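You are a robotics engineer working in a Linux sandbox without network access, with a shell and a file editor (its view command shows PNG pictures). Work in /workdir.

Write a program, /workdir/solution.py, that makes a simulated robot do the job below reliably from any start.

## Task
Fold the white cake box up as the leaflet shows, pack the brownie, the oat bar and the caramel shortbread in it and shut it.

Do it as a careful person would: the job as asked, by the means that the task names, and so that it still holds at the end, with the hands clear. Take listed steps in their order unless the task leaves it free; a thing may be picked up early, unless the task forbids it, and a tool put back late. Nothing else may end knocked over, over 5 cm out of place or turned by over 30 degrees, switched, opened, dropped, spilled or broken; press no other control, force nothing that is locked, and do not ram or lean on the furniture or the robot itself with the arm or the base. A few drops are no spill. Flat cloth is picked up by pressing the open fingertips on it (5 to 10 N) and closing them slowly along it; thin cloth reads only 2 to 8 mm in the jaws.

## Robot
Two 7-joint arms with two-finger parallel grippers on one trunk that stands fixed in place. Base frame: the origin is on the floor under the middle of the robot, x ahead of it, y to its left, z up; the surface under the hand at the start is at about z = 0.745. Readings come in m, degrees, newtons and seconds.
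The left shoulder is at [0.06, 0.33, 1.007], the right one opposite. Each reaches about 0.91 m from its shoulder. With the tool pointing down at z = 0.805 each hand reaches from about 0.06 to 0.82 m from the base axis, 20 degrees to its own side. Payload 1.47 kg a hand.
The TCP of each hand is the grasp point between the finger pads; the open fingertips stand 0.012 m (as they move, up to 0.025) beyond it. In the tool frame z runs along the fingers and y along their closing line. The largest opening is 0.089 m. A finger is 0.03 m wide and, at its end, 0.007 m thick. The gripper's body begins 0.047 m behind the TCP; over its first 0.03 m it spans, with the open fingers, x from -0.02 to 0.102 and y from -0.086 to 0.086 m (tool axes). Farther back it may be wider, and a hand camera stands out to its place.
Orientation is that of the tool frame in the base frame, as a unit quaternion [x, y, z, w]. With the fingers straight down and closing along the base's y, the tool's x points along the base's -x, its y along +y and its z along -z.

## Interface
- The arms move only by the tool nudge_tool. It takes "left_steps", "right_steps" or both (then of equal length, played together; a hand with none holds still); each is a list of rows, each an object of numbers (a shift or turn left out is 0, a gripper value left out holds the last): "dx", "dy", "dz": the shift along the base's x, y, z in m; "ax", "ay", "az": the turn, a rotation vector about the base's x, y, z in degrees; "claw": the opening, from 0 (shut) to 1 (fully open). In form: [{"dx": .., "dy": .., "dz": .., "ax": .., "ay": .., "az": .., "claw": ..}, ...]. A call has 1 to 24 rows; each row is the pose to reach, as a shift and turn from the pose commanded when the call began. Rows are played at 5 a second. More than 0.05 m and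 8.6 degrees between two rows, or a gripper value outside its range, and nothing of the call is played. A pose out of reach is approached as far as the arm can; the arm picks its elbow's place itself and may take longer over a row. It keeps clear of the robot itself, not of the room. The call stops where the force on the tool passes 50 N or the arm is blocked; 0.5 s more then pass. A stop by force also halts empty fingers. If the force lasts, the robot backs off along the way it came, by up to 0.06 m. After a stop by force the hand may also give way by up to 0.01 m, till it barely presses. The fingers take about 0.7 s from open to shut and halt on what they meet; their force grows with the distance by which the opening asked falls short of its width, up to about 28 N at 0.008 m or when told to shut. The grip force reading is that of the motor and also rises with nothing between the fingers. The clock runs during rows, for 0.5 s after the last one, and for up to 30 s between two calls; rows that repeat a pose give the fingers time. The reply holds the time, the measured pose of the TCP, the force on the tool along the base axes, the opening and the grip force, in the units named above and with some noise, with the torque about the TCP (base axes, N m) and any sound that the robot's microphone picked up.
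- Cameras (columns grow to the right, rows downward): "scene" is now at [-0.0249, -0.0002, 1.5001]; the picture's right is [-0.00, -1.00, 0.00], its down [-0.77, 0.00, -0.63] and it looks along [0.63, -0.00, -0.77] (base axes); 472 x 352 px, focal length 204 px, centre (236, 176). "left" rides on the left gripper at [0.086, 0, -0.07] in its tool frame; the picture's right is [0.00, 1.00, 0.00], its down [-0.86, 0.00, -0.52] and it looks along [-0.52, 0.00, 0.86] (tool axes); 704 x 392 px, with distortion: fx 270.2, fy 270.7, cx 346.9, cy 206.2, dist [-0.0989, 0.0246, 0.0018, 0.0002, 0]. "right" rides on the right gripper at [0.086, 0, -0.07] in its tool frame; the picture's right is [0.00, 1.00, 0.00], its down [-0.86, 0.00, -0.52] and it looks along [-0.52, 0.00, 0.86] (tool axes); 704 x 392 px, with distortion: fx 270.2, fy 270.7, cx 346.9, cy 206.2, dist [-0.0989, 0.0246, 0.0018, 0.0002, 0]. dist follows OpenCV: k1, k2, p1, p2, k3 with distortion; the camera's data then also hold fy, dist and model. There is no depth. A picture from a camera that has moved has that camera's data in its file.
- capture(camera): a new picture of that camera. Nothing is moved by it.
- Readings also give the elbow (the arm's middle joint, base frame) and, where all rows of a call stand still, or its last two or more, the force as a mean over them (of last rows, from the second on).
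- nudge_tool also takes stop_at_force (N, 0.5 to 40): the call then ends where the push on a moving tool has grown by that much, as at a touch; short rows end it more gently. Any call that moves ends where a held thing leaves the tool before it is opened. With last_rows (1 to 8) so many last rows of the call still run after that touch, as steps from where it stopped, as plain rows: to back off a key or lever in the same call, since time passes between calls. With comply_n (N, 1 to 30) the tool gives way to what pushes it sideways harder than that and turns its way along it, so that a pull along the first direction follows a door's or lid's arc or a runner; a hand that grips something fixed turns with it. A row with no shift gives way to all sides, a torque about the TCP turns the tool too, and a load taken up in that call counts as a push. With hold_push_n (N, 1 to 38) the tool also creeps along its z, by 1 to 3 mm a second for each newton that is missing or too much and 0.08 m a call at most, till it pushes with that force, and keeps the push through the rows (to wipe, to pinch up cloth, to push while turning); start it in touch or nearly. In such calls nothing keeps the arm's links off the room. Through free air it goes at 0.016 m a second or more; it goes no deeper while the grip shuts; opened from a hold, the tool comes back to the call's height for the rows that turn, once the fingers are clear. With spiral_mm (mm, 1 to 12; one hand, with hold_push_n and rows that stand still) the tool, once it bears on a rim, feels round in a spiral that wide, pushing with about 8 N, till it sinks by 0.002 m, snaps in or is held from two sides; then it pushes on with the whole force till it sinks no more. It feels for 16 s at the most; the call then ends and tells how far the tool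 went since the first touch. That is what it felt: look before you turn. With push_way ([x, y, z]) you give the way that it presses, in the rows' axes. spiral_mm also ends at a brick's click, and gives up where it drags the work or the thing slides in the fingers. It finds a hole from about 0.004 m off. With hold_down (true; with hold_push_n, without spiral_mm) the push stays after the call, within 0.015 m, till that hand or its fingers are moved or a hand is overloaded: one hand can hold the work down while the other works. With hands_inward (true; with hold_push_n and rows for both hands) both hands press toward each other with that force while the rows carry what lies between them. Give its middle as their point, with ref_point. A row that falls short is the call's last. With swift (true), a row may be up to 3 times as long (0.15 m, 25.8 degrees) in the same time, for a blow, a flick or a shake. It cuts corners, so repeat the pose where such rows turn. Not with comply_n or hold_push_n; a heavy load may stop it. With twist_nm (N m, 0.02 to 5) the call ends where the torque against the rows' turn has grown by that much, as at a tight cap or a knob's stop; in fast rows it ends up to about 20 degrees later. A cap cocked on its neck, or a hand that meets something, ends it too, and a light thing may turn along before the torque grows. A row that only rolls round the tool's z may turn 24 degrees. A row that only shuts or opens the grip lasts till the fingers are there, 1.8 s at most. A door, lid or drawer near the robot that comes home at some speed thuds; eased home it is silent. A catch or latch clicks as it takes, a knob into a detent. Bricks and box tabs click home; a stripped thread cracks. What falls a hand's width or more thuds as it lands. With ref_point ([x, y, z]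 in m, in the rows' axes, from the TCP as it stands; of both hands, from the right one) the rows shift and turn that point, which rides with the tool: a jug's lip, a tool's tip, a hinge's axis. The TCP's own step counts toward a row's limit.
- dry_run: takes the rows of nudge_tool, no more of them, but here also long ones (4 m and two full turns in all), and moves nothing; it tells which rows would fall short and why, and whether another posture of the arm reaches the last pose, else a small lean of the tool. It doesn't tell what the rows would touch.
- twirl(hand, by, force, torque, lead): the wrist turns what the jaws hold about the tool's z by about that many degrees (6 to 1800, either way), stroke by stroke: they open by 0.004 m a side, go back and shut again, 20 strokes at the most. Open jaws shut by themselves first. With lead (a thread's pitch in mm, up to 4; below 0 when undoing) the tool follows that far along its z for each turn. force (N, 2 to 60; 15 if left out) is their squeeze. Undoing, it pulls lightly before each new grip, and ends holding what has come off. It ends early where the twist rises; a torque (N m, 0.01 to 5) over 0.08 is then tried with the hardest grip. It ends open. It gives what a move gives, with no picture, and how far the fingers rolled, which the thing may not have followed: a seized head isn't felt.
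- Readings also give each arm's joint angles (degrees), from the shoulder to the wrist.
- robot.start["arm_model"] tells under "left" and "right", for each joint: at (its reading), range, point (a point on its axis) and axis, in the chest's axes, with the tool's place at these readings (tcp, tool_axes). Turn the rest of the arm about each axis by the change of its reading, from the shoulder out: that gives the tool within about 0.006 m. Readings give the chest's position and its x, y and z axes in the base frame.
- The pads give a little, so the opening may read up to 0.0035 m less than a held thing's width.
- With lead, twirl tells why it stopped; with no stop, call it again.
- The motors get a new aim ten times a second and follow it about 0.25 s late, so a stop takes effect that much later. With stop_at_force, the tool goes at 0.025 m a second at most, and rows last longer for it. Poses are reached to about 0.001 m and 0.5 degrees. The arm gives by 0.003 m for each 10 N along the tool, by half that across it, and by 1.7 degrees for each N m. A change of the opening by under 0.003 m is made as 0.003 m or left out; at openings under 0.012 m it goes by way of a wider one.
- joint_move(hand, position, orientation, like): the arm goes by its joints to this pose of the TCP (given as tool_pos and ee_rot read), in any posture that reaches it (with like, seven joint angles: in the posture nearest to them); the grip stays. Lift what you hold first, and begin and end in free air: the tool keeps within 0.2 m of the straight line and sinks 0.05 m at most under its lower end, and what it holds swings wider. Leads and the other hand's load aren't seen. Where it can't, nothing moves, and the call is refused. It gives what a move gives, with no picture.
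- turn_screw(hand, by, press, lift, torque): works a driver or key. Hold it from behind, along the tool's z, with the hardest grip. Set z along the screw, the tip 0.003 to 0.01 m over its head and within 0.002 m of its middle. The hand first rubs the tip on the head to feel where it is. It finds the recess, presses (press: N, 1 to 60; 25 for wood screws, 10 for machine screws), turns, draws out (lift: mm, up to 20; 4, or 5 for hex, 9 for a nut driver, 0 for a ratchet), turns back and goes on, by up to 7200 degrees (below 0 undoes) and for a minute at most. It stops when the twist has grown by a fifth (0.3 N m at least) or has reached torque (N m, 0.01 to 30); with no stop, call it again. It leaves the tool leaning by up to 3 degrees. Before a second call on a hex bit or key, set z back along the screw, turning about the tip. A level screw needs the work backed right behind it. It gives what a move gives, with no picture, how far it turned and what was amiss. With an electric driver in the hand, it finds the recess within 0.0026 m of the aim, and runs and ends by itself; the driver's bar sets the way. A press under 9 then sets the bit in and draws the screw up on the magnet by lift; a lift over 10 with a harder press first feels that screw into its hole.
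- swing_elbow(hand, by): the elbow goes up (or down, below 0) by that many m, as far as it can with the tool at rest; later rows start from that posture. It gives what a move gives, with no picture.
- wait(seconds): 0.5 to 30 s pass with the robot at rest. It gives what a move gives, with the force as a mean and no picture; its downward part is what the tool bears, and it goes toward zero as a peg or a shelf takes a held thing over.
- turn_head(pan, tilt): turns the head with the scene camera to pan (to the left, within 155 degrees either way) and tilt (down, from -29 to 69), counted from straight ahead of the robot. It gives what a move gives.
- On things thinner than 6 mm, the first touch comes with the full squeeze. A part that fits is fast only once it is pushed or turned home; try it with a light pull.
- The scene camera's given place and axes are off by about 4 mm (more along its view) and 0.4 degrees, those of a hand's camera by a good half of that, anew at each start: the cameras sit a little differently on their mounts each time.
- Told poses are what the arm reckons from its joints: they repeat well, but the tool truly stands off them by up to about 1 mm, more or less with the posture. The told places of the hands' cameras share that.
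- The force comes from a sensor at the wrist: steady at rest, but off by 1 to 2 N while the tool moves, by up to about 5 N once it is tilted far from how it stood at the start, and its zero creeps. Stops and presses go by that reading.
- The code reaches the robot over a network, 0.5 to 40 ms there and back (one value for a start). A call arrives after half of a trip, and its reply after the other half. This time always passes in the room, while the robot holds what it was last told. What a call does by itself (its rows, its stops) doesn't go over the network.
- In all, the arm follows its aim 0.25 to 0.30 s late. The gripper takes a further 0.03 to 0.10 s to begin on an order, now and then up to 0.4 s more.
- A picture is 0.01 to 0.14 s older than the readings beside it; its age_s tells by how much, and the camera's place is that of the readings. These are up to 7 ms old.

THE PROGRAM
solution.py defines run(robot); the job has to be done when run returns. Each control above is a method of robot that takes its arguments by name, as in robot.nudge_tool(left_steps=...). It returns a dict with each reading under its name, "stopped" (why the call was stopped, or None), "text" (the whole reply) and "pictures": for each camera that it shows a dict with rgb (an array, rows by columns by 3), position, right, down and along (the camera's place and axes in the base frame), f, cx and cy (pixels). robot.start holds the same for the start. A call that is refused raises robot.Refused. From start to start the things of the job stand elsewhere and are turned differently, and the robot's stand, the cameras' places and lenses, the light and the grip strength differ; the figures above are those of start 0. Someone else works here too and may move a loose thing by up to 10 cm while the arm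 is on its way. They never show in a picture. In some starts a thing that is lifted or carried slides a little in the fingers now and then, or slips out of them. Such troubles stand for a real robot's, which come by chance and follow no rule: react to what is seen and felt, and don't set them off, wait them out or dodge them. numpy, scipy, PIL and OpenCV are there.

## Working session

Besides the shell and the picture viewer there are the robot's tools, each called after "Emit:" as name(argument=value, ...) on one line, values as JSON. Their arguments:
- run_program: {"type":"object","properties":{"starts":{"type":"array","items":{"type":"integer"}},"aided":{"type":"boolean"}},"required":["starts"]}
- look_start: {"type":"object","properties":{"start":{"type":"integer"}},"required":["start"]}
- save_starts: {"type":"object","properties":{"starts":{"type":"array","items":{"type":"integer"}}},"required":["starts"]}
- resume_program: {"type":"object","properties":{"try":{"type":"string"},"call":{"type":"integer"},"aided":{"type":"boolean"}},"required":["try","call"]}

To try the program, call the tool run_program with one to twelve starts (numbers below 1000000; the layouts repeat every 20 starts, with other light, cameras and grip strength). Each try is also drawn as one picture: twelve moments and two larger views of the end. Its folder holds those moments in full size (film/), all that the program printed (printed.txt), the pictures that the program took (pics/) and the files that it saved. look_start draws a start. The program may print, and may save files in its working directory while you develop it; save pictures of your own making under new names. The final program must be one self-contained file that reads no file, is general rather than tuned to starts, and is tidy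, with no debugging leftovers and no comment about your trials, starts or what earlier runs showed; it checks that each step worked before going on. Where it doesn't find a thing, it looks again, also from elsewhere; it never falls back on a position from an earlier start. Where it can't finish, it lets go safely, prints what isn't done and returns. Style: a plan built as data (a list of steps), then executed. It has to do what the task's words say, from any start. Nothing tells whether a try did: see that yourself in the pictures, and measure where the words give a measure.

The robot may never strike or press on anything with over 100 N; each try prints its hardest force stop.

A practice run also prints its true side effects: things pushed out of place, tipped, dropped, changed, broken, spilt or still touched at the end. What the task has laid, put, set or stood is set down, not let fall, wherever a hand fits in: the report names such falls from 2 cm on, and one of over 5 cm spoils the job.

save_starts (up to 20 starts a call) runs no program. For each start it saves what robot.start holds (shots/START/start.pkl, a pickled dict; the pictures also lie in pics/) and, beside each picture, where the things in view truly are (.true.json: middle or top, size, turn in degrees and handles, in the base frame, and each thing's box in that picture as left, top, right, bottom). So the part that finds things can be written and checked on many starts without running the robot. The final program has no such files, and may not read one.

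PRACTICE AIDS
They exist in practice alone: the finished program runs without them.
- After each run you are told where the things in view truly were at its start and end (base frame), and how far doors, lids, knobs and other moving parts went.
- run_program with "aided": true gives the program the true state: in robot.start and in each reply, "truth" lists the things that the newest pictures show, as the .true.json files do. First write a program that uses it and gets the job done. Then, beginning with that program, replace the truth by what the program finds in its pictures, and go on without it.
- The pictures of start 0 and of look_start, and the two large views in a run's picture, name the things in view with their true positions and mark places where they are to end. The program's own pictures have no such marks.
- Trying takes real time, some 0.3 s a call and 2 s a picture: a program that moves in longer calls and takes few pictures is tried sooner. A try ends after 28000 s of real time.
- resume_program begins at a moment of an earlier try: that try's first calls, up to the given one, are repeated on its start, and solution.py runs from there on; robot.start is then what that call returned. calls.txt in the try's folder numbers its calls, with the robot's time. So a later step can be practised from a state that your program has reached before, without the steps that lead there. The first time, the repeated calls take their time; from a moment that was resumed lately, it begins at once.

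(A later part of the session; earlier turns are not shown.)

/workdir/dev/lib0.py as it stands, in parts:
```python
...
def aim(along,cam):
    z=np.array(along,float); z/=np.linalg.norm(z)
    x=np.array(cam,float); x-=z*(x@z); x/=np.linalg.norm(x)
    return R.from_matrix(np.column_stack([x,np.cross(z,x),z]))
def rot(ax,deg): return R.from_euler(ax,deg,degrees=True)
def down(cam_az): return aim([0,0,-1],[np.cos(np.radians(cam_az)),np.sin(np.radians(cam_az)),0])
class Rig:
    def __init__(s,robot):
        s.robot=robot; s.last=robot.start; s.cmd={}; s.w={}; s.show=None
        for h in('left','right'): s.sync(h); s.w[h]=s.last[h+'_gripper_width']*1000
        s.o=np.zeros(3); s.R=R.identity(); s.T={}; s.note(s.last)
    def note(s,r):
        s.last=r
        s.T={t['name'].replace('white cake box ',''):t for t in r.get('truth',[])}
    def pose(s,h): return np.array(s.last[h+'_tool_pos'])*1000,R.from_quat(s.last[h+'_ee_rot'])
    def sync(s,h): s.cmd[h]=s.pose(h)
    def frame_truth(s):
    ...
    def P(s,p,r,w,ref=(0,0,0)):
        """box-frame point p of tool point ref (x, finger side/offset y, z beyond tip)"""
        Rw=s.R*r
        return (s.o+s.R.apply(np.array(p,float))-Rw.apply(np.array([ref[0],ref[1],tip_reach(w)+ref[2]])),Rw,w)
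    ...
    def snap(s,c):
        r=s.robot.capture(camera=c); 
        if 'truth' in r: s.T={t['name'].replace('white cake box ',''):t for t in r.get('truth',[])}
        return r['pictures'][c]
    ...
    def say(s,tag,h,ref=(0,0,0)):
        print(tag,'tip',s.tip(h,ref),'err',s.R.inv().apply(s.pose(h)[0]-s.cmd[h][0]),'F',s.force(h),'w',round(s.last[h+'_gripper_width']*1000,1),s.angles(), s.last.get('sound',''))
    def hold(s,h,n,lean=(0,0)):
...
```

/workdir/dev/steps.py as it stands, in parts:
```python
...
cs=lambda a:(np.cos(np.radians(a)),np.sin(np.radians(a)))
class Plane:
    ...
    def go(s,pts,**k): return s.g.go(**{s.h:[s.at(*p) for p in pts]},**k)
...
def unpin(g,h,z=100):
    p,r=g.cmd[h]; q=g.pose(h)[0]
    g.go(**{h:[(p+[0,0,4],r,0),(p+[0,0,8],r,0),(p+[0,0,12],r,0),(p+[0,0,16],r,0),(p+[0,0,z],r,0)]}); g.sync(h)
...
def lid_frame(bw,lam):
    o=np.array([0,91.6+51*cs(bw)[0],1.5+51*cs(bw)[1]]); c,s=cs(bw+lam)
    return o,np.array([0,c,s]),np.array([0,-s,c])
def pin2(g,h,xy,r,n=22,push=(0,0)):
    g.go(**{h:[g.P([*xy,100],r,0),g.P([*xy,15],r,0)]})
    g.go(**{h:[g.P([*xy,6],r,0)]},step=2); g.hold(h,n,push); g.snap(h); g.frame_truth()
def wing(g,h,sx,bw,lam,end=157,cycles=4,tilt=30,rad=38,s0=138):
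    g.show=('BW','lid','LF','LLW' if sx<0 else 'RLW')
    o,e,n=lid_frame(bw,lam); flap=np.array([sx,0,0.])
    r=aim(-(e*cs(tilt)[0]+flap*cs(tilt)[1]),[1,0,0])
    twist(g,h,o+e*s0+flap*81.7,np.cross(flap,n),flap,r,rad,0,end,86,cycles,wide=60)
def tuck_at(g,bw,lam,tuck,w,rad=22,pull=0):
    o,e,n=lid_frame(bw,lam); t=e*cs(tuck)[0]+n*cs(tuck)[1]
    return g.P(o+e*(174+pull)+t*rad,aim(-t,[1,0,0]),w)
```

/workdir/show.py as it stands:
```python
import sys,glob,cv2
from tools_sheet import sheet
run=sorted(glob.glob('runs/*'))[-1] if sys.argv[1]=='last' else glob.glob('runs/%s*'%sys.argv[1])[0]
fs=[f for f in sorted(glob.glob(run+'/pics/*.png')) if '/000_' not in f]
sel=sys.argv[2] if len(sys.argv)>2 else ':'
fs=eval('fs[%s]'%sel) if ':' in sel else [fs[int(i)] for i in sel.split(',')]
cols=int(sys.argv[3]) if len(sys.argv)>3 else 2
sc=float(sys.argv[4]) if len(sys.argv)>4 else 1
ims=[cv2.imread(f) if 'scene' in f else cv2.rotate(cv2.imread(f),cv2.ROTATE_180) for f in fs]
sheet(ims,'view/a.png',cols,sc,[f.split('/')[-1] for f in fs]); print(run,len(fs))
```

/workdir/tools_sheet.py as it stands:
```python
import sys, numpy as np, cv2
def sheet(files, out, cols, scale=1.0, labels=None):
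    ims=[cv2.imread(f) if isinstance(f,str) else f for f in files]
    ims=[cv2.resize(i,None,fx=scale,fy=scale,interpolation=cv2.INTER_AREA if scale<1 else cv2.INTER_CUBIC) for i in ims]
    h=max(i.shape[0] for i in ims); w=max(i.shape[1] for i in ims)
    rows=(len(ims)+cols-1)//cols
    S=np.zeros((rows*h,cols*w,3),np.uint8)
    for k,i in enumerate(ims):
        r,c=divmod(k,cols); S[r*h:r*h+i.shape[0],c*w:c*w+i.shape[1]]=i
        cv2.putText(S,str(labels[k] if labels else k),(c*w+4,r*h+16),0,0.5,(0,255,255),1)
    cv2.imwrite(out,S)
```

```bash
cd /workdir
python3 - <<'EOF'
s=open('/workdir/dev/steps.py').read()
i=s.index('def wing'); j=s.index('def tuck_at')
new='''def wing(g,h,sx,bw,lam,end=157,cycles=4,tilt=18,rad=42,s0=138,back=86):
    g.show=('BW','lid','LF','LLW' if sx<0 else 'RLW')
    o,e,n=lid_frame(bw,lam); flap=np.array([sx,0,0.]); hinge=o+e*s0+flap*81.7; axis=np.cross(flap,n)
    def at(a,w,up=0,tilt=tilt):
        T=R.from_rotvec(axis*np.radians(a))
        return g.P(hinge+e*up+T.apply(flap*rad),T*aim(-(e*cs(tilt)[0]+flap*cs(tilt)[1]),[1,0,0]),w)
    arc=lambda a,b:[at(x,0) for x in np.linspace(a,b,int(abs(b-a)/8)+2)[1:]]
    g.go(**{h:[at(0,60,70,0),at(0,60,20,tilt/2),at(0,60)]}); g.snap(h)
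    g.go(**{h:[at(0,60*k) for k in(.75,.5,.25,.05,0,0)]}); g.say('gripped',h)
    for c in range(cycles):
        g.go(**{h:arc(back if c else 0,end)}); g.say('twist',h)
        if not c: g.snap(h); g.snap('right')
        g.go(**{h:arc(end,back)})
    g.go(**{h:[at(back,10),at(back,20),at(back,30),at(back,30,110,0)]}); g.say('free',h)
'''
open('/workdir/dev/steps.py','w').write(s[:i]+new+s[j:])
EOF
cat > dev/e5.py <<'EOF'
def run(robot):
    g=Rig(robot); g.snap('left'); g.snap('right'); g.frame_truth(); g.w['right']=0; g.w['left']=0
    h='left'; g.show=('BW','lid','LF')
    at=lambda *a,**k:tuck_at(g,*a,**k)
    g.go(left=[at(92,12,0,0,pull=3),at(97,14,0,0,pull=3)]); g.say('up',h)
    g.go(left=[at(b,l,0,0) for b,l in ((75,30),(62,42),(50,55),(40,68),(32,80))]); g.say('crease',h)
    g.go(left=[at(b,l,0,0) for b,l in ((33,65),(35,50),(36,36))]); g.say('back',h)
    g.go(left=[at(36,36,0,w) for w in(10,20,40,60)]+[at(36,36,0,60,70)]); g.say('free',h); g.snap(h)
    for sx in (1,-1):
        bw,lam=g.T['back wall']['now'],g.T['lid']['now']
        wing(g,h,sx,bw,lam); g.snap(h)
        if sx>0:
            o,e,n=lid_frame(bw,lam)
            g.go(left=[g.P(o+e*250+[-120,0,0],aim(-e,[1,0,0]),60)]); g.snap(h)
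    g.snap('scene'); g.snap('right')
EOF
cat dev/lib0.py dev/steps.py dev/e5.py > solution.py
```

```text
(no output)
```

Emit:
resume_program(try="038_start2", call=194, aided=true)

```text
start 2: the program crashed; ended at 440 s after 24 calls; force stops 0; side effects: cake box is still touched; picture: runs/040_start2/film.png
truly, at the start (base frame, m): white cake box middle [0.518, 0.152, 0.746], turned -1.0 degrees; brownie middle [0.614, -0.191, 0.765], turned 131.0 degrees; white cake box inside top [0.518, 0.153, 0.748], turned -1.0 degrees; oat bar middle [0.542, -0.245, 0.764], turned 124.0 degrees; caramel shortbread middle [0.469, -0.298, 0.764], turned 129.0 degrees; white cake box left side middle [0.406, 0.154, 0.746], turned to 0.0 degrees (shut 90.0, open 0.0); white cake box left front ear middle [0.403, 0.036, 0.746], turned to -0.0 degrees (shut 90.0, open 0.0); white cake box front wall middle [0.515, 0.034, 0.746], turned to -0.0 degrees (shut 90.0, open 0.0); white cake box wall top middle [0.515, 0.005, 0.746], turned to -0.0 degrees (shut 90.0, open 0.0); white cake box inner wall middle [0.514, -0.023, 0.746], turned to 0.0 degrees (shut 90.0, open 0.0); white cake box left back ear middle [0.408, 0.271, 0.746], turned to 0.0 degrees (shut 90.0, open 0.0); white cake box back wall middle [0.52, 0.269, 0.746], turned to -0.0 degrees (shut 90.0, open 0.0); white cake box right side middle [0.63, 0.149, 0.746], turned to 0.0 degrees (shut 90.0, open 0.0); serving slate middle [0.542, -0.245, 0.749], turned 127.0 degrees; white cake box right front ear middle [0.627, 0.032, 0.746], turned to -0.0 degrees (shut 90.0, open 0.0); white cake box right back ear middle [0.632, 0.266, 0.746], turned to 0.0 degrees (shut 90.0, open 0.0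)
truly, at the end (base frame, m): white cake box middle [0.509, 0.155, 0.746], turned 1.0 degrees; brownie middle [0.614, -0.191, 0.765], turned 131.0 degrees; white cake box inside top [0.509, 0.157, 0.748], turned 1.0 degrees; oat bar middle [0.542, -0.245, 0.764], turned 124.0 degrees; caramel shortbread middle [0.469, -0.298, 0.764], turned 129.0 degrees; white cake box inner wall middle [0.51, 0.071, 0.774], turned to 100.9 degrees (shut 90.0, open 0.0); white cake box right side middle [0.596, 0.157, 0.772], turned to 88.6 degrees (shut 90.0, open 0.0); white cake box front wall middle [0.51, 0.064, 0.772], turned to 89.6 degrees (shut 90.0, open 0.0); white cake box wall top middle [0.51, 0.067, 0.798], turned to 78.1 degrees (shut 90.0, open 0.0); white cake box left side middle [0.423, 0.154, 0.772], turned to 90.1 degrees (shut 90.0, open 0.0); white cake box right front ear middle [0.568, 0.068, 0.773], turned to 89.6 degrees (shut 90.0, open 0.0); white cake box left front ear middle [0.453, 0.066, 0.772], turned to 89.6 degrees (shut 90.0, open 0.0); white cake box right back ear middle [0.566, 0.245, 0.773], turned to 88.2 degrees (shut 90.0, open 0.0); white cake box left back ear middle [0.45, 0.244, 0.772], turned to 88.4 degrees (shut 90.0, open 0.0); white cake box back wall middle [0.507, 0.27, 0.758], turned to 26.4 degrees (shut 90.0, open 0.0); white cake box lid flap middle [0.506, 0.383, 0.941], turned to -8.3 degrees (shut 90.0, open 0.0)
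truly, parts that move: white cake box left side turns from 90 (shut) to 0 (open) degrees: 0 at the start, 0 to 90.2 on the way, 90.1 at the end; white cake box left front ear turns from 90 (shut) to 0 (open) degrees: -0 at the start, -0 to 89.6 on the way, 89.6 at the end; white cake box front wall turns from 90 (shut) to 0 (open) degrees: -0 at the start, -0 to 89.6 on the way, 89.6 at the end; white cake box wall top turns from 90 (shut) to 0 (open) degrees: -0 at the start, -0 to 78.2 on the way, 78.1 at the end; white cake box inner wall turns from 90 (shut) to 0 (open) degrees: 0 at the start, 0 to 100.9 on the way, 100.9 at the end; white cake box left back ear turns from 90 (shut) to 0 (open) degrees: 0 at the start, 0 to 89.4 on the way, 88.4 at the end; white cake box back wall turns from 90 (shut) to 0 (open) degrees: -0 at the start, -0 to 86.2 on the way, 26.4 at the end; white cake box right side turns from 90 (shut) to 0 (open) degrees: 0 at the start, 0 to 88.7 on the way, 88.6 at the end
frame [510.6 154.2 745. ] -0.17
up tip [  0.4  14.4 238.6] err [0.5 0.3 1. ] F [ 2.1  1.  -1. ] w 3.2 BW=86 lid=27 LF=-2 | [-1  0  1] 0 t0 
crease tip [  0.1  59.9 212.2] err [ 0.2 -1.5  2.2] F [ 0.4 -0.4  2.8] w 3.2 BW=27 lid=85 | [-1  0  1] 0 t0 
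back tip [ -0.3 192.2 218. ] err [-0.3 -1.1  0.3] F [1.6 0.8 1.8] w 3.2 BW=25 lid=50 LF=-2 | [-1  0  1] 0 t0 
free tip [ -1.  207.5 262.4] err [-0.8 -0.7 -1.1] F [0.2 0.6 0.2] w 60.0 BW=29 lid=37 LF=-1 | [-1  0  1] 0 t0 
gripped tip [123.3 191.1 152.9] err [-0.2 -0.3  0.3] F [0.4 0.9 1.4] w 3.2 BW=29 LF=-1 | [-1  0  1] 0 t0 
twist tip [ 44.3 178.9 159.9] err [0.8 2.1 1. ] F [3.2 2.2 1.9] w 8.4 lid=34 LF=-24 RLW=136 | [-2  1  1] 1 t0 
twist tip [ 44.1 177.4 159.6] err [0.7 0.7 0.7] F [2.4 2.  2.4] w 8.1 lid=34 LF=-21 RLW=133 | [-2  1  1] 1 t0 
twist tip [ 43.8 176.6 159.6] err [ 0.3 -0.1  0.6] F [3.7 1.1 1.2] w 7.5 lid=34 LF=-17 RLW=131 | [-2  1  1] 1 t0 
twist tip [ 43.5 176.2 159.2] err [-0.  -0.4  0.2] F [1.9 1.2 1.2] w 6.7 lid=35 LF=-12 RLW=128 | [-2  1  1] 1 t0 
free tip [ 84.  195.6 270. ] err [-0.6 -2.  -0.3] F [-0.2 -0.   1. ] w 29.6 BW=26 LF=-8 RLW=73 | [-2  1  1] 1 t0 
Traceback (most recent call last):
  File "solution.py", line 241, in run
    bw,lam=g.T['back wall']['now'],g.T['lid']['now']
                                   ~~~^^^^^^^
KeyError: 'lid'
```

```bash
cd /workdir && python3 show.py last -6: 2; cat runs/040_start2/calls.txt | tail -26
```

```text
runs/040_start2 6
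193 395.7 s nudge_tool
194 397.9 s nudge_tool
195 397.9 s capture
196 397.9 s capture
197 398.8 s nudge_tool
198 400.6 s nudge_tool
199 402.3 s nudge_tool
200 404.0 s nudge_tool
201 404.0 s capture
202 406.3 s nudge_tool
203 406.3 s capture
204 413.3 s nudge_tool
205 418.6 s nudge_tool
206 418.6 s capture
207 418.6 s capture
208 421.0 s nudge_tool
209 423.3 s nudge_tool
210 425.6 s nudge_tool
211 427.9 s nudge_tool
212 430.3 s nudge_tool
213 432.6 s nudge_tool
214 434.9 s nudge_tool
215 437.3 s nudge_tool
216 437.3 s capture
217 440.0 s nudge_tool
218 440.0 s capture
```

View /workdir/view/a.png

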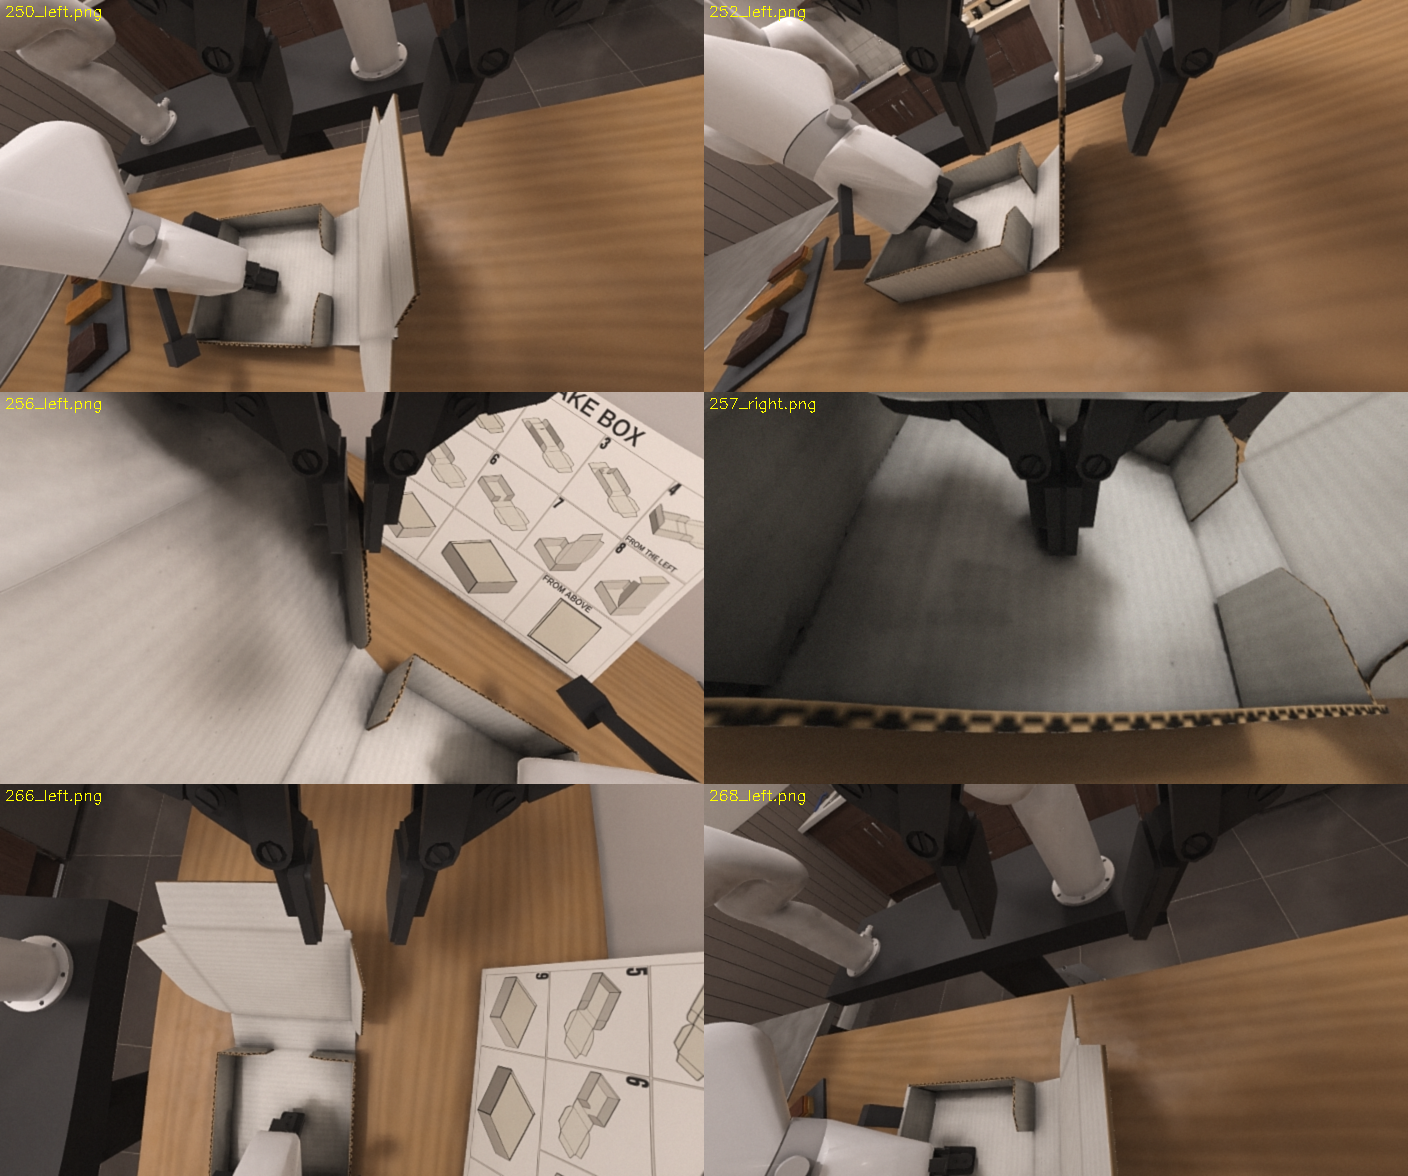

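```bash
cd /workdir && python3 - <<'EOF'
s=open('/workdir/dev/lib0.py').read()
s=s.replace("s.T={}; s.note","s.T={}; s.A={}; s.note")
s=s.replace("        s.T={t['name'].replace('white cake box ',''):t for t in r.get('truth',[])}\n    def pose","        s.see(r)\n    def see(s,r):\n        s.T={t['name'].replace('white cake box ',''):t for t in r.get('truth',[])}\n        s.A.update({n:t['now'] for n,t in s.T.items() if 'now' in t})\n    def pose")
s=s.replace("        if 'truth' in r: s.T={t['name'].replace('white cake box ',''):t for t in r.get('truth',[])}","        if 'truth' in r: s.see(r)")
open('/workdir/dev/lib0.py','w').write(s)
s=open('/workdir/dev/steps.py').read()
i=s.index('def wing'); j=s.index('def tuck_at')
new='''def wing(g,h,sx,end=153,cycles=6,back=84):
    name=('left' if sx<0 else 'right')+' lid wing'
    g.show=('BW','lid','LF','LLW' if sx<0 else 'RLW'); flap=np.array([sx,0,0.])
    def at(a,w,grip):
        tilt,rad,s0=grip
        o,e,n=lid_frame(bw,lam); T=R.from_rotvec(np.cross(flap,n)*np.radians(a))
        return g.P(o+e*s0+flap*81.7+T.apply(flap*rad),T*aim(-(e*cs(tilt)[0]+flap*cs(tilt)[1]),[1,0,0]),w)
    arc=lambda a,b,grip:[at(x,0,grip) for x in np.linspace(a,b,int(abs(b-a)/8)+2)[1:]]
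    bw,lam=g.A['back wall'],g.A['lid']; A=(10,36,134); B=(55,30,118)
    g.go(**{h:[at(0,60,(0,40,200)),at(0,60,A)]})
    g.go(**{h:[at(0,60*k,A) for k in(.75,.5,.25,.05,0,0)]}); g.say('gripped',h)
    g.go(**{h:arc(0,125,A)}); g.say('twist',h)
    g.go(**{h:arc(125,65,A)+[at(65,w,A) for w in(10,20,36)]+[at(65,36,B)]}); g.snap(h); g.snap('scene'); g.say('regrip',h)
    bw,lam=g.A['back wall'],g.A['lid']; print(bw,lam)
    g.go(**{h:[at(65,36,B)]+[at(65,w,B) for w in(25,12,3,0,0)]}); g.say('gripped',h)
    for c in range(cycles):
        g.go(**{h:arc(back if c else 65,end,B)})
        if c in(0,cycles-1): g.say('twist',h); g.snap(h)
        g.go(**{h:arc(end,back,B)})
    g.go(**{h:[at(back,w,B) for w in(10,20,30)]+[at(back,30,(20,60,180)),at(back,30,(0,60,260))]}); g.say('free',h)
'''
open('/workdir/dev/steps.py','w').write(s[:i]+new+s[j:])
EOF
cat > dev/e5.py <<'EOF'
def run(robot):
    g=Rig(robot); g.snap('left'); g.snap('right'); g.frame_truth(); g.w['right']=0; g.w['left']=60
    h='left'; g.snap('scene')
    for sx in (1,-1):
        wing(g,h,sx); g.snap(h); g.snap('scene')
        if sx>0:
            o,e,n=lid_frame(g.A['back wall'],g.A['lid'])
            g.go(left=[g.P(o+e*250+[-120,0,0],aim(-e,[1,0,0]),60)]); g.snap(h); g.snap('right'); g.frame_truth(); g.snap('scene')
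    g.snap('scene'); g.snap('right')
EOF
cat dev/lib0.py dev/steps.py dev/e5.py > solution.py
```

```text
(no output)
```

Emit:
resume_program(try="040_start2", call=201, aided=true)

```text
start 2: the program ran to its end; ended at 519 s after 58 calls; force stops 0; side effects: cake box is still touched; picture: runs/041_start2/film.png
truly, at the start (base frame, m): white cake box middle [0.518, 0.152, 0.746], turned -1.0 degrees; brownie middle [0.614, -0.191, 0.765], turned 131.0 degrees; white cake box inside top [0.518, 0.153, 0.748], turned -1.0 degrees; oat bar middle [0.542, -0.245, 0.764], turned 124.0 degrees; caramel shortbread middle [0.469, -0.298, 0.764], turned 129.0 degrees; white cake box left side middle [0.406, 0.154, 0.746], turned to 0.0 degrees (shut 90.0, open 0.0); white cake box left front ear middle [0.403, 0.036, 0.746], turned to -0.0 degrees (shut 90.0, open 0.0); white cake box front wall middle [0.515, 0.034, 0.746], turned to -0.0 degrees (shut 90.0, open 0.0); white cake box wall top middle [0.515, 0.005, 0.746], turned to -0.0 degrees (shut 90.0, open 0.0); white cake box inner wall middle [0.514, -0.023, 0.746], turned to 0.0 degrees (shut 90.0, open 0.0); white cake box left back ear middle [0.408, 0.271, 0.746], turned to 0.0 degrees (shut 90.0, open 0.0); white cake box back wall middle [0.52, 0.269, 0.746], turned to -0.0 degrees (shut 90.0, open 0.0); white cake box right side middle [0.63, 0.149, 0.746], turned to 0.0 degrees (shut 90.0, open 0.0); serving slate middle [0.542, -0.245, 0.749], turned 127.0 degrees; white cake box right front ear middle [0.627, 0.032, 0.746], turned to -0.0 degrees (shut 90.0, open 0.0); white cake box right back ear middle [0.632, 0.266, 0.746], turned to 0.0 degrees (shut 90.0,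 open 0.0)
truly, at the end (base frame, m): white cake box middle [0.512, 0.157, 0.746], turned 1.0 degrees; brownie middle [0.614, -0.191, 0.765], turned 131.0 degrees; white cake box inside top [0.512, 0.159, 0.748], turned 1.0 degrees; oat bar middle [0.542, -0.245, 0.764], turned 124.0 degrees; caramel shortbread middle [0.469, -0.298, 0.764], turned 129.0 degrees; white cake box inner wall middle [0.512, 0.072, 0.774], turned to 101.1 degrees (shut 90.0, open 0.0); white cake box front wall middle [0.512, 0.065, 0.772], turned to 89.6 degrees (shut 90.0, open 0.0); white cake box right side middle [0.599, 0.158, 0.772], turned to 88.6 degrees (shut 90.0, open 0.0); white cake box wall top middle [0.512, 0.068, 0.798], turned to 78.0 degrees (shut 90.0, open 0.0); white cake box left side middle [0.425, 0.156, 0.772], turned to 90.1 degrees (shut 90.0, open 0.0); white cake box right front ear middle [0.57, 0.069, 0.773], turned to 89.6 degrees (shut 90.0, open 0.0); white cake box left front ear middle [0.455, 0.068, 0.772], turned to 89.6 degrees (shut 90.0, open 0.0); white cake box right back ear middle [0.569, 0.247, 0.773], turned to 88.1 degrees (shut 90.0, open 0.0); white cake box left back ear middle [0.453, 0.245, 0.772], turned to 88.3 degrees (shut 90.0, open 0.0); white cake box back wall middle [0.51, 0.272, 0.757], turned to 23.2 degrees (shut 90.0, open 0.0); white cake box lid flap middle [0.509, 0.406, 0.926], turned to -1.3 degrees (shut 90.0, open 0.0)
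truly, parts that move: white cake box left side turns from 90 (shut) to 0 (open) degrees: 0 at the start, 0 to 90.2 on the way, 90.1 at the end; white cake box left front ear turns from 90 (shut) to 0 (open) degrees: -0 at the start, -0 to 89.6 on the way, 89.6 at the end; white cake box front wall turns from 90 (shut) to 0 (open) degrees: -0 at the start, -0 to 89.6 on the way, 89.6 at the end; white cake box wall top turns from 90 (shut) to 0 (open) degrees: -0 at the start, -0 to 78.2 on the way, 78 at the end; white cake box inner wall turns from 90 (shut) to 0 (open) degrees: 0 at the start, 0 to 101.1 on the way, 101.1 at the end; white cake box left back ear turns from 90 (shut) to 0 (open) degrees: 0 at the start, 0 to 89.4 on the way, 88.3 at the end; white cake box back wall turns from 90 (shut) to 0 (open) degrees: -0 at the start, -0 to 86.2 on the way, 23.2 at the end; white cake box right side turns from 90 (shut) to 0 (open) degrees: 0 at the start, 0 to 88.7 on the way, 88.6 at the end
frame [510.2 154.2 745. ] 0.0
gripped tip [118.1 189.8 149.9] err [0.4 0.  1. ] F [0.6 1.4 1.7] w 3.2 BW=28 LF=-1 | [0 0 1] 0 t0 
twist tip [ 61.  162.5 161.9] err [-0.  -0.3  1.1] F [1.  0.5 0.6] w 3.5 lid=38 LF=-1 RLW=123 | [0 1 1] 0 t0 
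regrip tip [ 94.6 159.1 145.6] err [0.2 0.5 0.1] F [-0.2 -0.1 -0.6] w 36.5 BW=28 lid=37 RLW=61 | [0 1 1] 0 t0 
28.3 37.1
gripped tip [ 94.  161.6 144.4] err [-0.2  0.6  0.3] F [0.2 0.1 0.6] w 3.2 BW=28 lid=37 RLW=65 | [0 1 1] 0 t0 
twist tip [ 57.6 176.6 138.9] err [2.2 2.9 0.6] F [ 6.4 -0.1  1. ] w 9.3 lid=31 LF=-1 RLW=136 | [0 1 1] 0 t0 
  NOTE ['stopped in row 9 (left hand): the held thing left the tool; the commanded pose is now the measured one']
twist tip [ 55.  173.1 138.4] err [ 0.  -0.1 -0.2] F [0.3 0.4 0.5] w 0.0 lid=26 LF=-1 RLW=74 | [0 1 1] 0 t0 
free tip [ 88.2 189.3 287.3] err [ 0.3 -1.2  0.5] F [-0.4  0.5  0.4] w 29.9 BW=28 LF=-1 RLW=74 | [0 1 1] 0 t0 
frame [509.6 155.  745. ] 0.16
gripped tip [-117.6  214.2  134.1] err [ 0.1 -0.7  0. ] F [-0.6  0.6  0.9] w 2.9 BW=28 | [0 0 1] 0 t0 
twist tip [-61.8 190.6 150.7] err [-0.6 -0.4 -0.5] F [-2.5  1.6  0.7] w 3.2 LLW=125 lid=27 LF=-12 | [0 0 1] 0 t0 
regrip tip [-93.9 181.9 137.1] err [ 0.4 -1.7 -0. ] F [0.2 0.1 0.3] w 36.0 BW=28 LLW=62 lid=27 | [0 0 1] 0 t0 
28.0 26.7
gripped tip [-94.3 181.4 137.5] err [ 0.  -1.3  0.2] F [-2.5  0.5 -0.1] w 3.2 BW=27 LLW=66 lid=27 | [0 0 1] 0 t0 
twist tip [-56.9 194.  128.7] err [-1.9 -0.8 -0.4] F [-11.7   2.1   0.5] w 6.4 LLW=141 lid=26 LF=-1 | [0 0 2] 1 t0 
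twist tip [-56.6 193.1 129.5] err [-1.6 -1.7  0.3] F [-6.1  0.   0.2] w 4.9 LLW=143 lid=29 LF=-1 | [1 2 1] 1 t0 
free tip [-87.8 237.4 272.8] err [ 0.1 -0.8  0.8] F [0.3 0.5 0.6] w 29.6 BW=23 LF=-1 | [2 2 1] 1 t0
```

```bash
cd /workdir && ls runs/041_start2/pics | grep png | tail -22; python3 show.py last 3,4,5,-7,-6,-5,-3,-2 2
```

```text
251_left.png
252_left.png
253_right.png
254_scene.png
259_left.png
260_scene.png
263_left.png
276_left.png
279_left.png
280_scene.png
282_left.png
283_right.png
284_scene.png
289_left.png
290_scene.png
293_left.png
305_left.png
308_left.png
309_scene.png
310_scene.png
311_right.png
runs/041_start2 8
```

View /workdir/view/a.png

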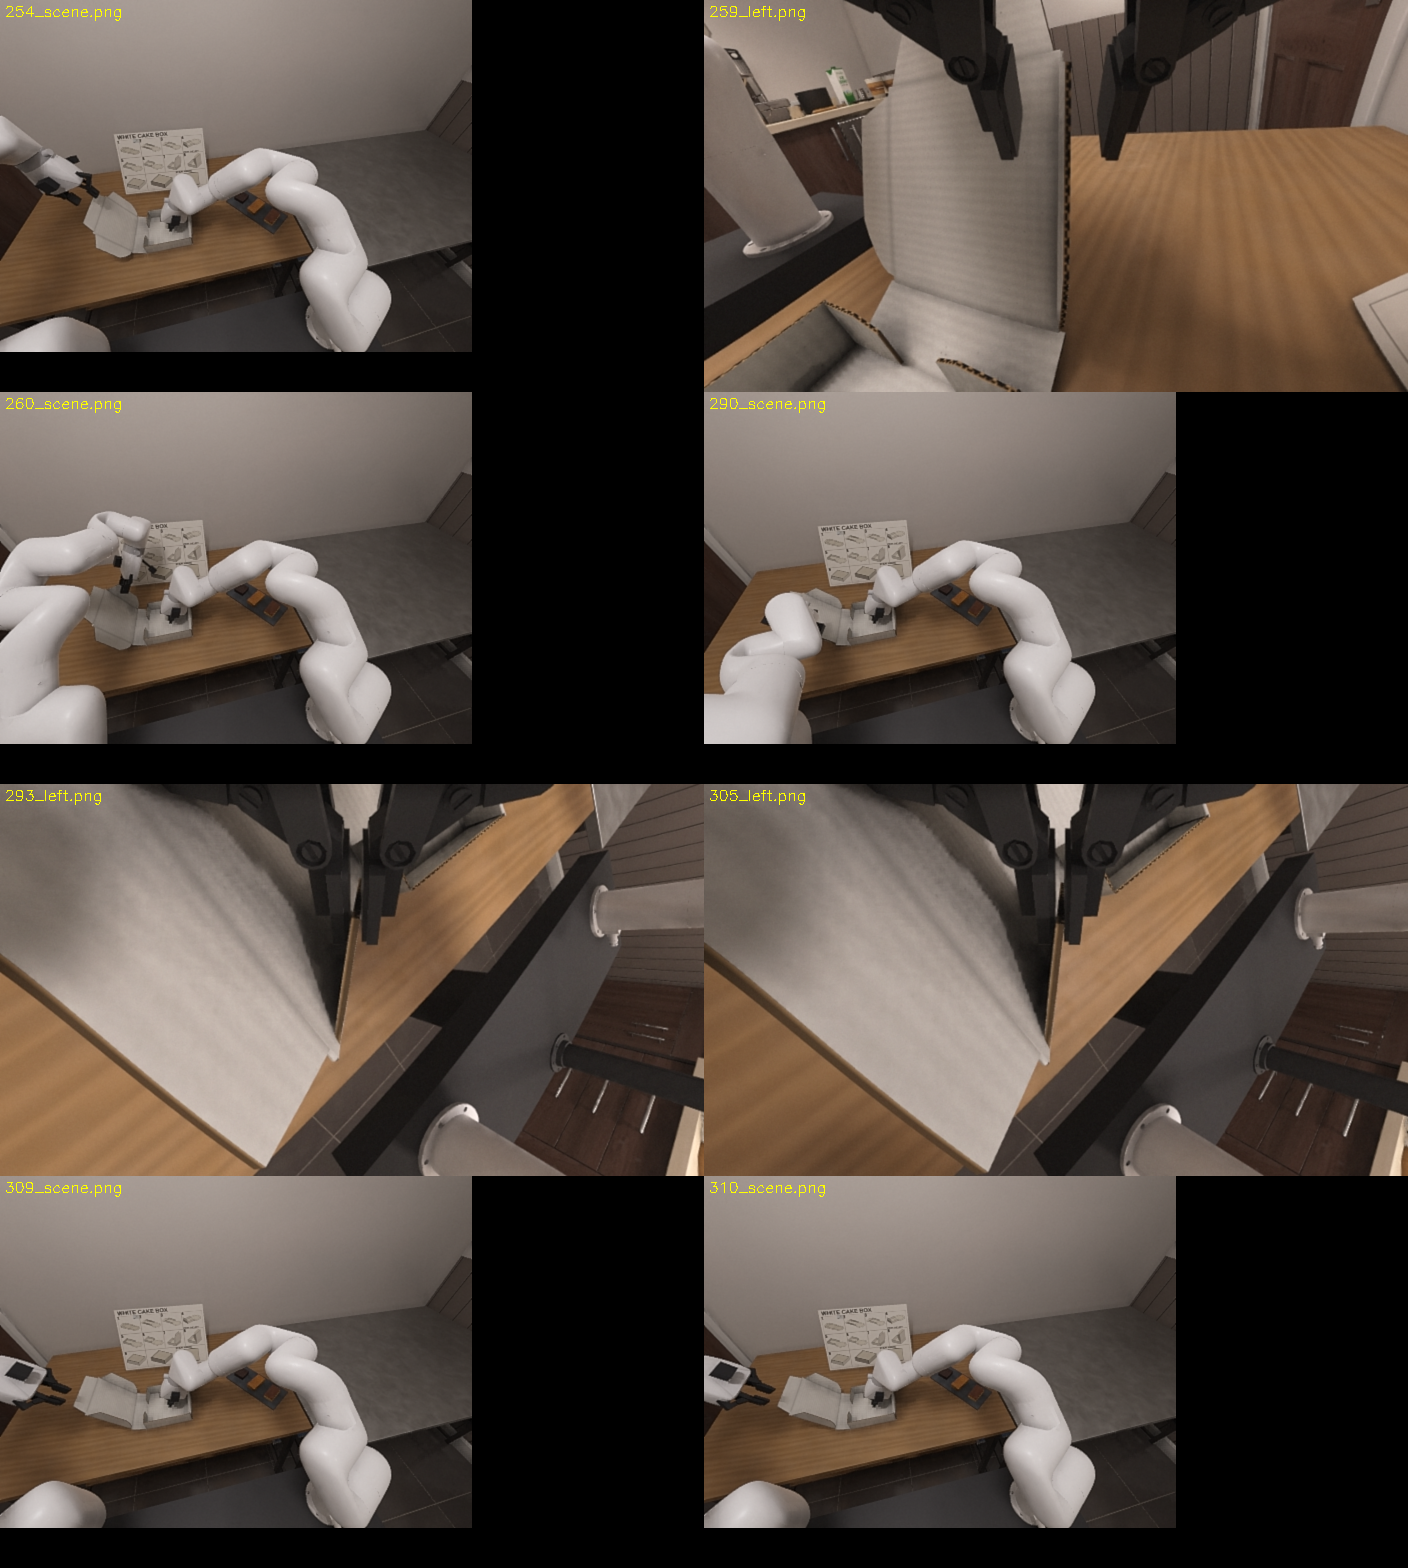

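```bash
cd /workdir
python3 - <<'EOF'
s=open('/workdir/dev/steps.py').read()
i=s.index('def wing'); j=s.index('def tuck_at')
new='''def wing(g,h,sx,cycles=2):
    g.show=('BW','lid','LF','LLW' if sx<0 else 'RLW'); flap=np.array([sx,0,0.])
    o,e,n=lid_frame(g.A['back wall'],g.A['lid'])
    tool=lambda tilt:aim(-(e*cs(tilt)[0]+flap*cs(tilt)[1]),flap)
    def at(a,w,grip):
        tilt,rad,s0=grip; T=R.from_rotvec(np.cross(flap,n)*np.radians(a))
        return g.P(o+e*s0+flap*81.7+T.apply(flap*rad),T*tool(tilt),w)
    arc=lambda a,b,grip:[at(x,0,grip) for x in np.linspace(a,b,int(abs(b-a)/8)+2)[1:]]
    A=(10,36,134)
    g.go(**{h:[at(0,60,(0,40,200)),at(0,60,A)]})
    g.go(**{h:[at(0,60*k,A) for k in(.75,.5,.25,.05,0,0)]}); g.say('gripped',h)
    g.go(**{h:arc(0,122,A)}); g.say('twist',h)
    g.go(**{h:arc(122,62,A)+[at(62,w,A) for w in(10,20,30)]+[at(62,30,(10,45,180)),at(0,34,(10,50,180))]}); g.snap(h); g.snap('scene'); g.say('off',h)
    def jaws(x,front,back,s=141,tilt=22):
        return g.P(o+e*s+flap*x+n*(front+back)/2,tool(tilt),max(0,front-back),(-15,0,0))
    def on(a,clear): return jaws(81.7+30*cs(a)[0],30*cs(a)[1]+1.5-(3.5*(1+cs(a)[0]) if a>90 else 3.5),-1.5-clear)
    g.go(**{h:[jaws(112,24,-10)]}); g.say('beside',h); g.snap(h)
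    for c in range(cycles):
        g.go(**{h:[on(a,np.interp(a,(70,130),(8,0))) for a in range(70,131,10)]},step=6); g.say('130',h)
        g.go(**{h:[on(a,0) for a in (140,150,160,170)]},step=3); g.say('170',h)
        g.go(**{h:[jaws(51,1.5,1.5)]*3}); g.say('pinch',h); g.snap(h)
        g.go(**{h:[on(a,np.interp(a,(70,130),(8,0))) for a in range(160,69,-10)]},step=8); g.say('back',h)
    g.go(**{h:[jaws(112,24,-10),jaws(112,24,-10,250,0)]}); g.say('free',h)
'''
open('/workdir/dev/steps.py','w').write(s[:i]+new+s[j:])
EOF
cat > dev/e5.py <<'EOF'
def run(robot):
    g=Rig(robot); g.snap('left'); g.snap('right'); g.frame_truth(); g.w['right']=0; g.w['left']=60
    h='left'; g.snap('scene')
    for sx in (1,-1):
        wing(g,h,sx); g.snap(h); g.snap('scene'); print(g.A, g.last['left_joint angles'])
        if sx>0:
            o,e,n=lid_frame(g.A['back wall'],g.A['lid'])
            g.go(left=[g.P(o+e*260,aim(-e,n),60),g.P(o+e*250+[-120,0,0],aim(-e,[-1,0,0]),60)]); g.snap(h); g.snap('right'); g.frame_truth(); g.snap('scene'); print(g.last['left_joint angles'])
    g.snap('scene'); g.snap('right')
EOF
cat dev/lib0.py dev/steps.py dev/e5.py > solution.py
```

```text
(no output)
```

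Emit:
resume_program(try="040_start2", call=201, aided=true)

```text
start 2: the program ran to its end; ended at 487 s after 53 calls; force stops 0; side effects: cake box is still touched; picture: runs/042_start2/film.png
truly, at the start (base frame, m): white cake box middle [0.518, 0.152, 0.746], turned -1.0 degrees; brownie middle [0.614, -0.191, 0.765], turned 131.0 degrees; white cake box inside top [0.518, 0.153, 0.748], turned -1.0 degrees; oat bar middle [0.542, -0.245, 0.764], turned 124.0 degrees; caramel shortbread middle [0.469, -0.298, 0.764], turned 129.0 degrees; white cake box left side middle [0.406, 0.154, 0.746], turned to 0.0 degrees (shut 90.0, open 0.0); white cake box left front ear middle [0.403, 0.036, 0.746], turned to -0.0 degrees (shut 90.0, open 0.0); white cake box front wall middle [0.515, 0.034, 0.746], turned to -0.0 degrees (shut 90.0, open 0.0); white cake box wall top middle [0.515, 0.005, 0.746], turned to -0.0 degrees (shut 90.0, open 0.0); white cake box inner wall middle [0.514, -0.023, 0.746], turned to 0.0 degrees (shut 90.0, open 0.0); white cake box left back ear middle [0.408, 0.271, 0.746], turned to 0.0 degrees (shut 90.0, open 0.0); white cake box back wall middle [0.52, 0.269, 0.746], turned to -0.0 degrees (shut 90.0, open 0.0); white cake box right side middle [0.63, 0.149, 0.746], turned to 0.0 degrees (shut 90.0, open 0.0); serving slate middle [0.542, -0.245, 0.749], turned 127.0 degrees; white cake box right front ear middle [0.627, 0.032, 0.746], turned to -0.0 degrees (shut 90.0, open 0.0); white cake box right back ear middle [0.632, 0.266, 0.746], turned to 0.0 degrees (shut 90.0, open 0.0)
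truly, at the end (base frame, m): white cake box middle [0.511, 0.159, 0.746], turned 1.0 degrees; brownie middle [0.614, -0.191, 0.765], turned 131.0 degrees; white cake box inside top [0.511, 0.16, 0.748], turned 1.0 degrees; oat bar middle [0.542, -0.245, 0.764], turned 124.0 degrees; caramel shortbread middle [0.469, -0.298, 0.764], turned 129.0 degrees; white cake box inner wall middle [0.513, 0.074, 0.774], turned to 101.0 degrees (shut 90.0, open 0.0); white cake box front wall middle [0.513, 0.067, 0.772], turned to 89.6 degrees (shut 90.0, open 0.0); white cake box right side middle [0.598, 0.16, 0.772], turned to 88.6 degrees (shut 90.0, open 0.0); white cake box wall top middle [0.513, 0.07, 0.798], turned to 78.0 degrees (shut 90.0, open 0.0); white cake box left side middle [0.425, 0.157, 0.772], turned to 90.1 degrees (shut 90.0, open 0.0); white cake box right front ear middle [0.571, 0.071, 0.773], turned to 89.6 degrees (shut 90.0, open 0.0); white cake box right back ear middle [0.568, 0.249, 0.773], turned to 88.1 degrees (shut 90.0, open 0.0); white cake box left back ear middle [0.452, 0.247, 0.772], turned to 88.3 degrees (shut 90.0, open 0.0); white cake box back wall middle [0.509, 0.272, 0.76], turned to 31.6 degrees (shut 90.0, open 0.0); white cake box lid flap middle [0.508, 0.379, 0.947], turned to -1.0 degrees (shut 90.0, open 0.0); white cake box left lid wing middle [0.416, 0.317, 0.861], turned to 56.0 degrees (shut 90.0, open 0.0)
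truly, parts that move: white cake box left side turns from 90 (shut) to 0 (open) degrees: 0 at the start, 0 to 90.2 on the way, 90.1 at the end; white cake box left front ear turns from 90 (shut) to 0 (open) degrees: -0 at the start, -0 to -0 on the way, -0 at the end; white cake box front wall turns from 90 (shut) to 0 (open) degrees: -0 at the start, -0 to 89.6 on the way, 89.6 at the end; white cake box wall top turns from 90 (shut) to 0 (open) degrees: -0 at the start, -0 to 78.2 on the way, 78 at the end; white cake box inner wall turns from 90 (shut) to 0 (open) degrees: 0 at the start, 0 to 101 on the way, 101 at the end; white cake box left back ear turns from 90 (shut) to 0 (open) degrees: 0 at the start, 0 to 88.4 on the way, 88.3 at the end; white cake box back wall turns from 90 (shut) to 0 (open) degrees: -0 at the start, -0 to 32.7 on the way, 31.6 at the end; white cake box right side turns from 90 (shut) to 0 (open) degrees: 0 at the start, 0 to 88.7 on the way, 88.6 at the end
-8  6  1] 7 t0 
pinch tip [ 64.  189.2 150.6] err [-0.9  0.1 -0.4] F [2.  0.5 1. ] w 0.0 BW=24 LF=-1 RLW=95 | [-8  6  1] 7 t0 
back tip [104.1 182.  153.1] err [-1.6 -0.8 -0.7] F [-0.2  0.   0.1] w 34.8 BW=25 LF=-1 RLW=60 | [-8  6  1] 7 t0 
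free tip [125.5 229.8 256.8] err [-1.3 -0.4 -1.4] F [0.1 0.4 0.6] w 34.8 BW=25 LF=-1 RLW=60 | [-8  6  1] 7 t0 
{'inner wall': 100.9, 'lid flap': -1.0, 'right side': 88.6, 'front wall': 89.6, 'wall top': 78.1, 'left side': 90.1, 'right front ear': 89.6, 'right back ear': 88.2, 'left back ear': 88.4, 'back wall': 25.4, 'lid': 38.7, 'right lid wing': 59.5} [-17.2, 25.8, 2.2, 75.0, 21.7, 86.5, -18.0]
frame [502.2 160.  745. ] 6.61
[50.4, -50.7, -60.5, 130.1, -16.8, 80.0, -175.3]
gripped tip [-118.4  196.6  143.3] err [-0.9  0.5 -0.4] F [1.9 0.6 1.2] w 3.2 BW=28 LF=-1 | [1 0 1] 6 t0 
twist tip [-63.5 169.  156.3] err [-0.7  0.3 -0.5] F [ 0.4 -0.2  0.7] w 6.4 LLW=113 lid=37 LF=-1 | [2 0 1] 6 t0 
off tip [-133.   216.4  184.3] err [-1.5  0.1 -0.9] F [0.1 0.8 0.6] w 32.8 BW=27 LLW=56 LF=-1 | [2 0 1] 6 t0 
beside tip [-126.5  190.4  147.5] err [-0.7 -0.1 -0.7] F [0.1 0.5 0.9] w 32.8 BW=27 LLW=56 LF=-1 | [2 0 1] 6 t0 
130 tip [-78.4 187.6 148.9] err [-1.9  0.6 -1. ] F [-5.1  1.2  1.7] w 23.5 BW=24 LLW=93 LF=-1 | [ 7 -2  1] 3 t0 
170 tip [-68.5 194.6 145. ] err [-2.5  0.2 -1.3] F [-6.   1.1  1.3] w 8.1 BW=22 LLW=95 LF=-1 | [ 9 -2  1] 1 t0 
pinch tip [-66.7 195.6 144.6] err [-1.8  0.1 -1.2] F [-4.9  0.9  1. ] w 0.0 BW=22 LLW=97 LF=-1 | [ 9 -2  1] 1 t0 
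back tip [-106.6  189.1  148.5] err [-1.  -0.2 -0.2] F [0.4 0.5 0.9] w 34.5 BW=30 LLW=56 LF=-1 | [ 9 -2  1] 1 t0 
130 tip [-76.9 187.7 149. ] err [-0.6  0.6 -0.9] F [-2.   0.5  0.3] w 24.4 BW=28 LLW=80 LF=-1 | [ 9 -2  1] 1 t0 
170 tip [-67.3 195.5 145.4] err [-1.3  0.9 -0.9] F [-2.4  0.7  1.1] w 7.5 BW=25 LLW=94 LF=-1 | [ 9 -2  1] 1 t0 
pinch tip [-66.2 196.3 144.8] err [-1.3  0.7 -0.9] F [-3.   1.   1.1] w 0.0 BW=24 LLW=95 LF=-1 | [ 9 -2  1] 1 t0 
back tip [-106.6  189.2  148.3] err [-1.  -0.2 -0.4] F [0.5 0.6 0.7] w 34.8 BW=32 LLW=56 LF=-1 | [ 9 -2  1] 1 t0 
free tip [-128.1  240.5  250.3] err [-1.3 -0.1 -1.1] F [0.6 0.6 0.8] w 34.8 BW=32 LLW=56 LF=-1 | [ 9 -2  1] 1 t0 
{'inner wall': 101.0, 'lid flap': -1.0, 'right side': 88.6, 'front wall': 89.6, 'wall top': 78.0, 'left side': 90.1, 'right front ear': 89.6, 'right back ear': 88.1, 'left back ear': 88.3, 'back wall': 31.6, 'lid': 36.9, 'right lid wing': 59.5, 'left lid wing': 56.0} [48.2, -67.7, -53.9, 138.0, -24.7, 84.6, -158.2]
```

```bash
cd /workdir && python3 - <<'EOF'
s=open('/workdir/dev/steps.py').read()
s=s.replace("arc(0,122,A)","arc(0,138,A)").replace("arc(122,62,A)+[at(62,w,A) for w in(10,20,30)]+[at(62,30,(10,45,180)),at(0,34,(10,50,180))]","arc(138,68,A)+[at(68,w,A) for w in(10,20,30)]+[at(68,30,(10,45,180)),at(0,44,(10,50,180))]")
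s=s.replace("A=(10,36,134)\n    g.go(**{h:[at(0,60,(0,40,200))","A=(14,36,134)\n    g.go(**{h:[at(0,60,(0,40,200))")
s=s.replace("return jaws(81.7+30*cs(a)[0],30*cs(a)[1]+1.5-(3.5*(1+cs(a)[0]) if a>90 else 3.5),-1.5-clear)","return jaws(81.7+36*cs(a)[0]+1.5*cs(a)[1],36*cs(a)[1]-1.5*cs(a)[0]-np.interp(a,(90,170),(2,0)),-1.5-clear)")
s=s.replace("jaws(112,24,-10","jaws(112,31,-10").replace("jaws(51,1.5,1.5)","jaws(46,1.5,1.5)")
s=s.replace("g.go(**{h:[on(a,np.interp(a,(70,130),(8,0))) for a in range(70,131,10)]},step=6); g.say('130',h)","for part in ((70,80,90),(100,110),(120,130)): g.go(**{h:[on(a,np.interp(a,(70,110),(6,0))) for a in part]},step=6); g.say(f'{part[-1]}',h)")
open('/workdir/dev/steps.py','w').write(s)
EOF
cat > dev/e5.py <<'EOF'
def run(robot):
    g=Rig(robot); g.snap('left'); g.snap('right'); g.frame_truth(); g.w['right']=0; g.w['left']=60
    h='left'; g.snap('scene'); g.say('pin','right')
    unpin(g,'right',30); pin2(g,'right',(0,30),rot('x',25)*down(0),29,(2.5,0))
    for sx in (1,-1):
        wing(g,h,sx,1); g.snap(h); g.snap('scene'); print(g.A, g.last['left_joint angles'])
        if sx>0:
            o,e,n=lid_frame(g.A['back wall'],g.A['lid'])
            g.go(left=[g.P(o+e*260,aim(-e,n),60),g.P(o+e*250+[-120,0,0],aim(-e,[-1,0,0]),60)]); g.hold('right',29,(-2.5,0)); g.snap(h); g.snap('right'); g.frame_truth(); g.snap('scene'); print(g.last['left_joint angles'])
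    g.snap('scene'); g.snap('right')
EOF
cat dev/lib0.py dev/steps.py dev/e5.py > solution.py
```

```text
(no output)
```

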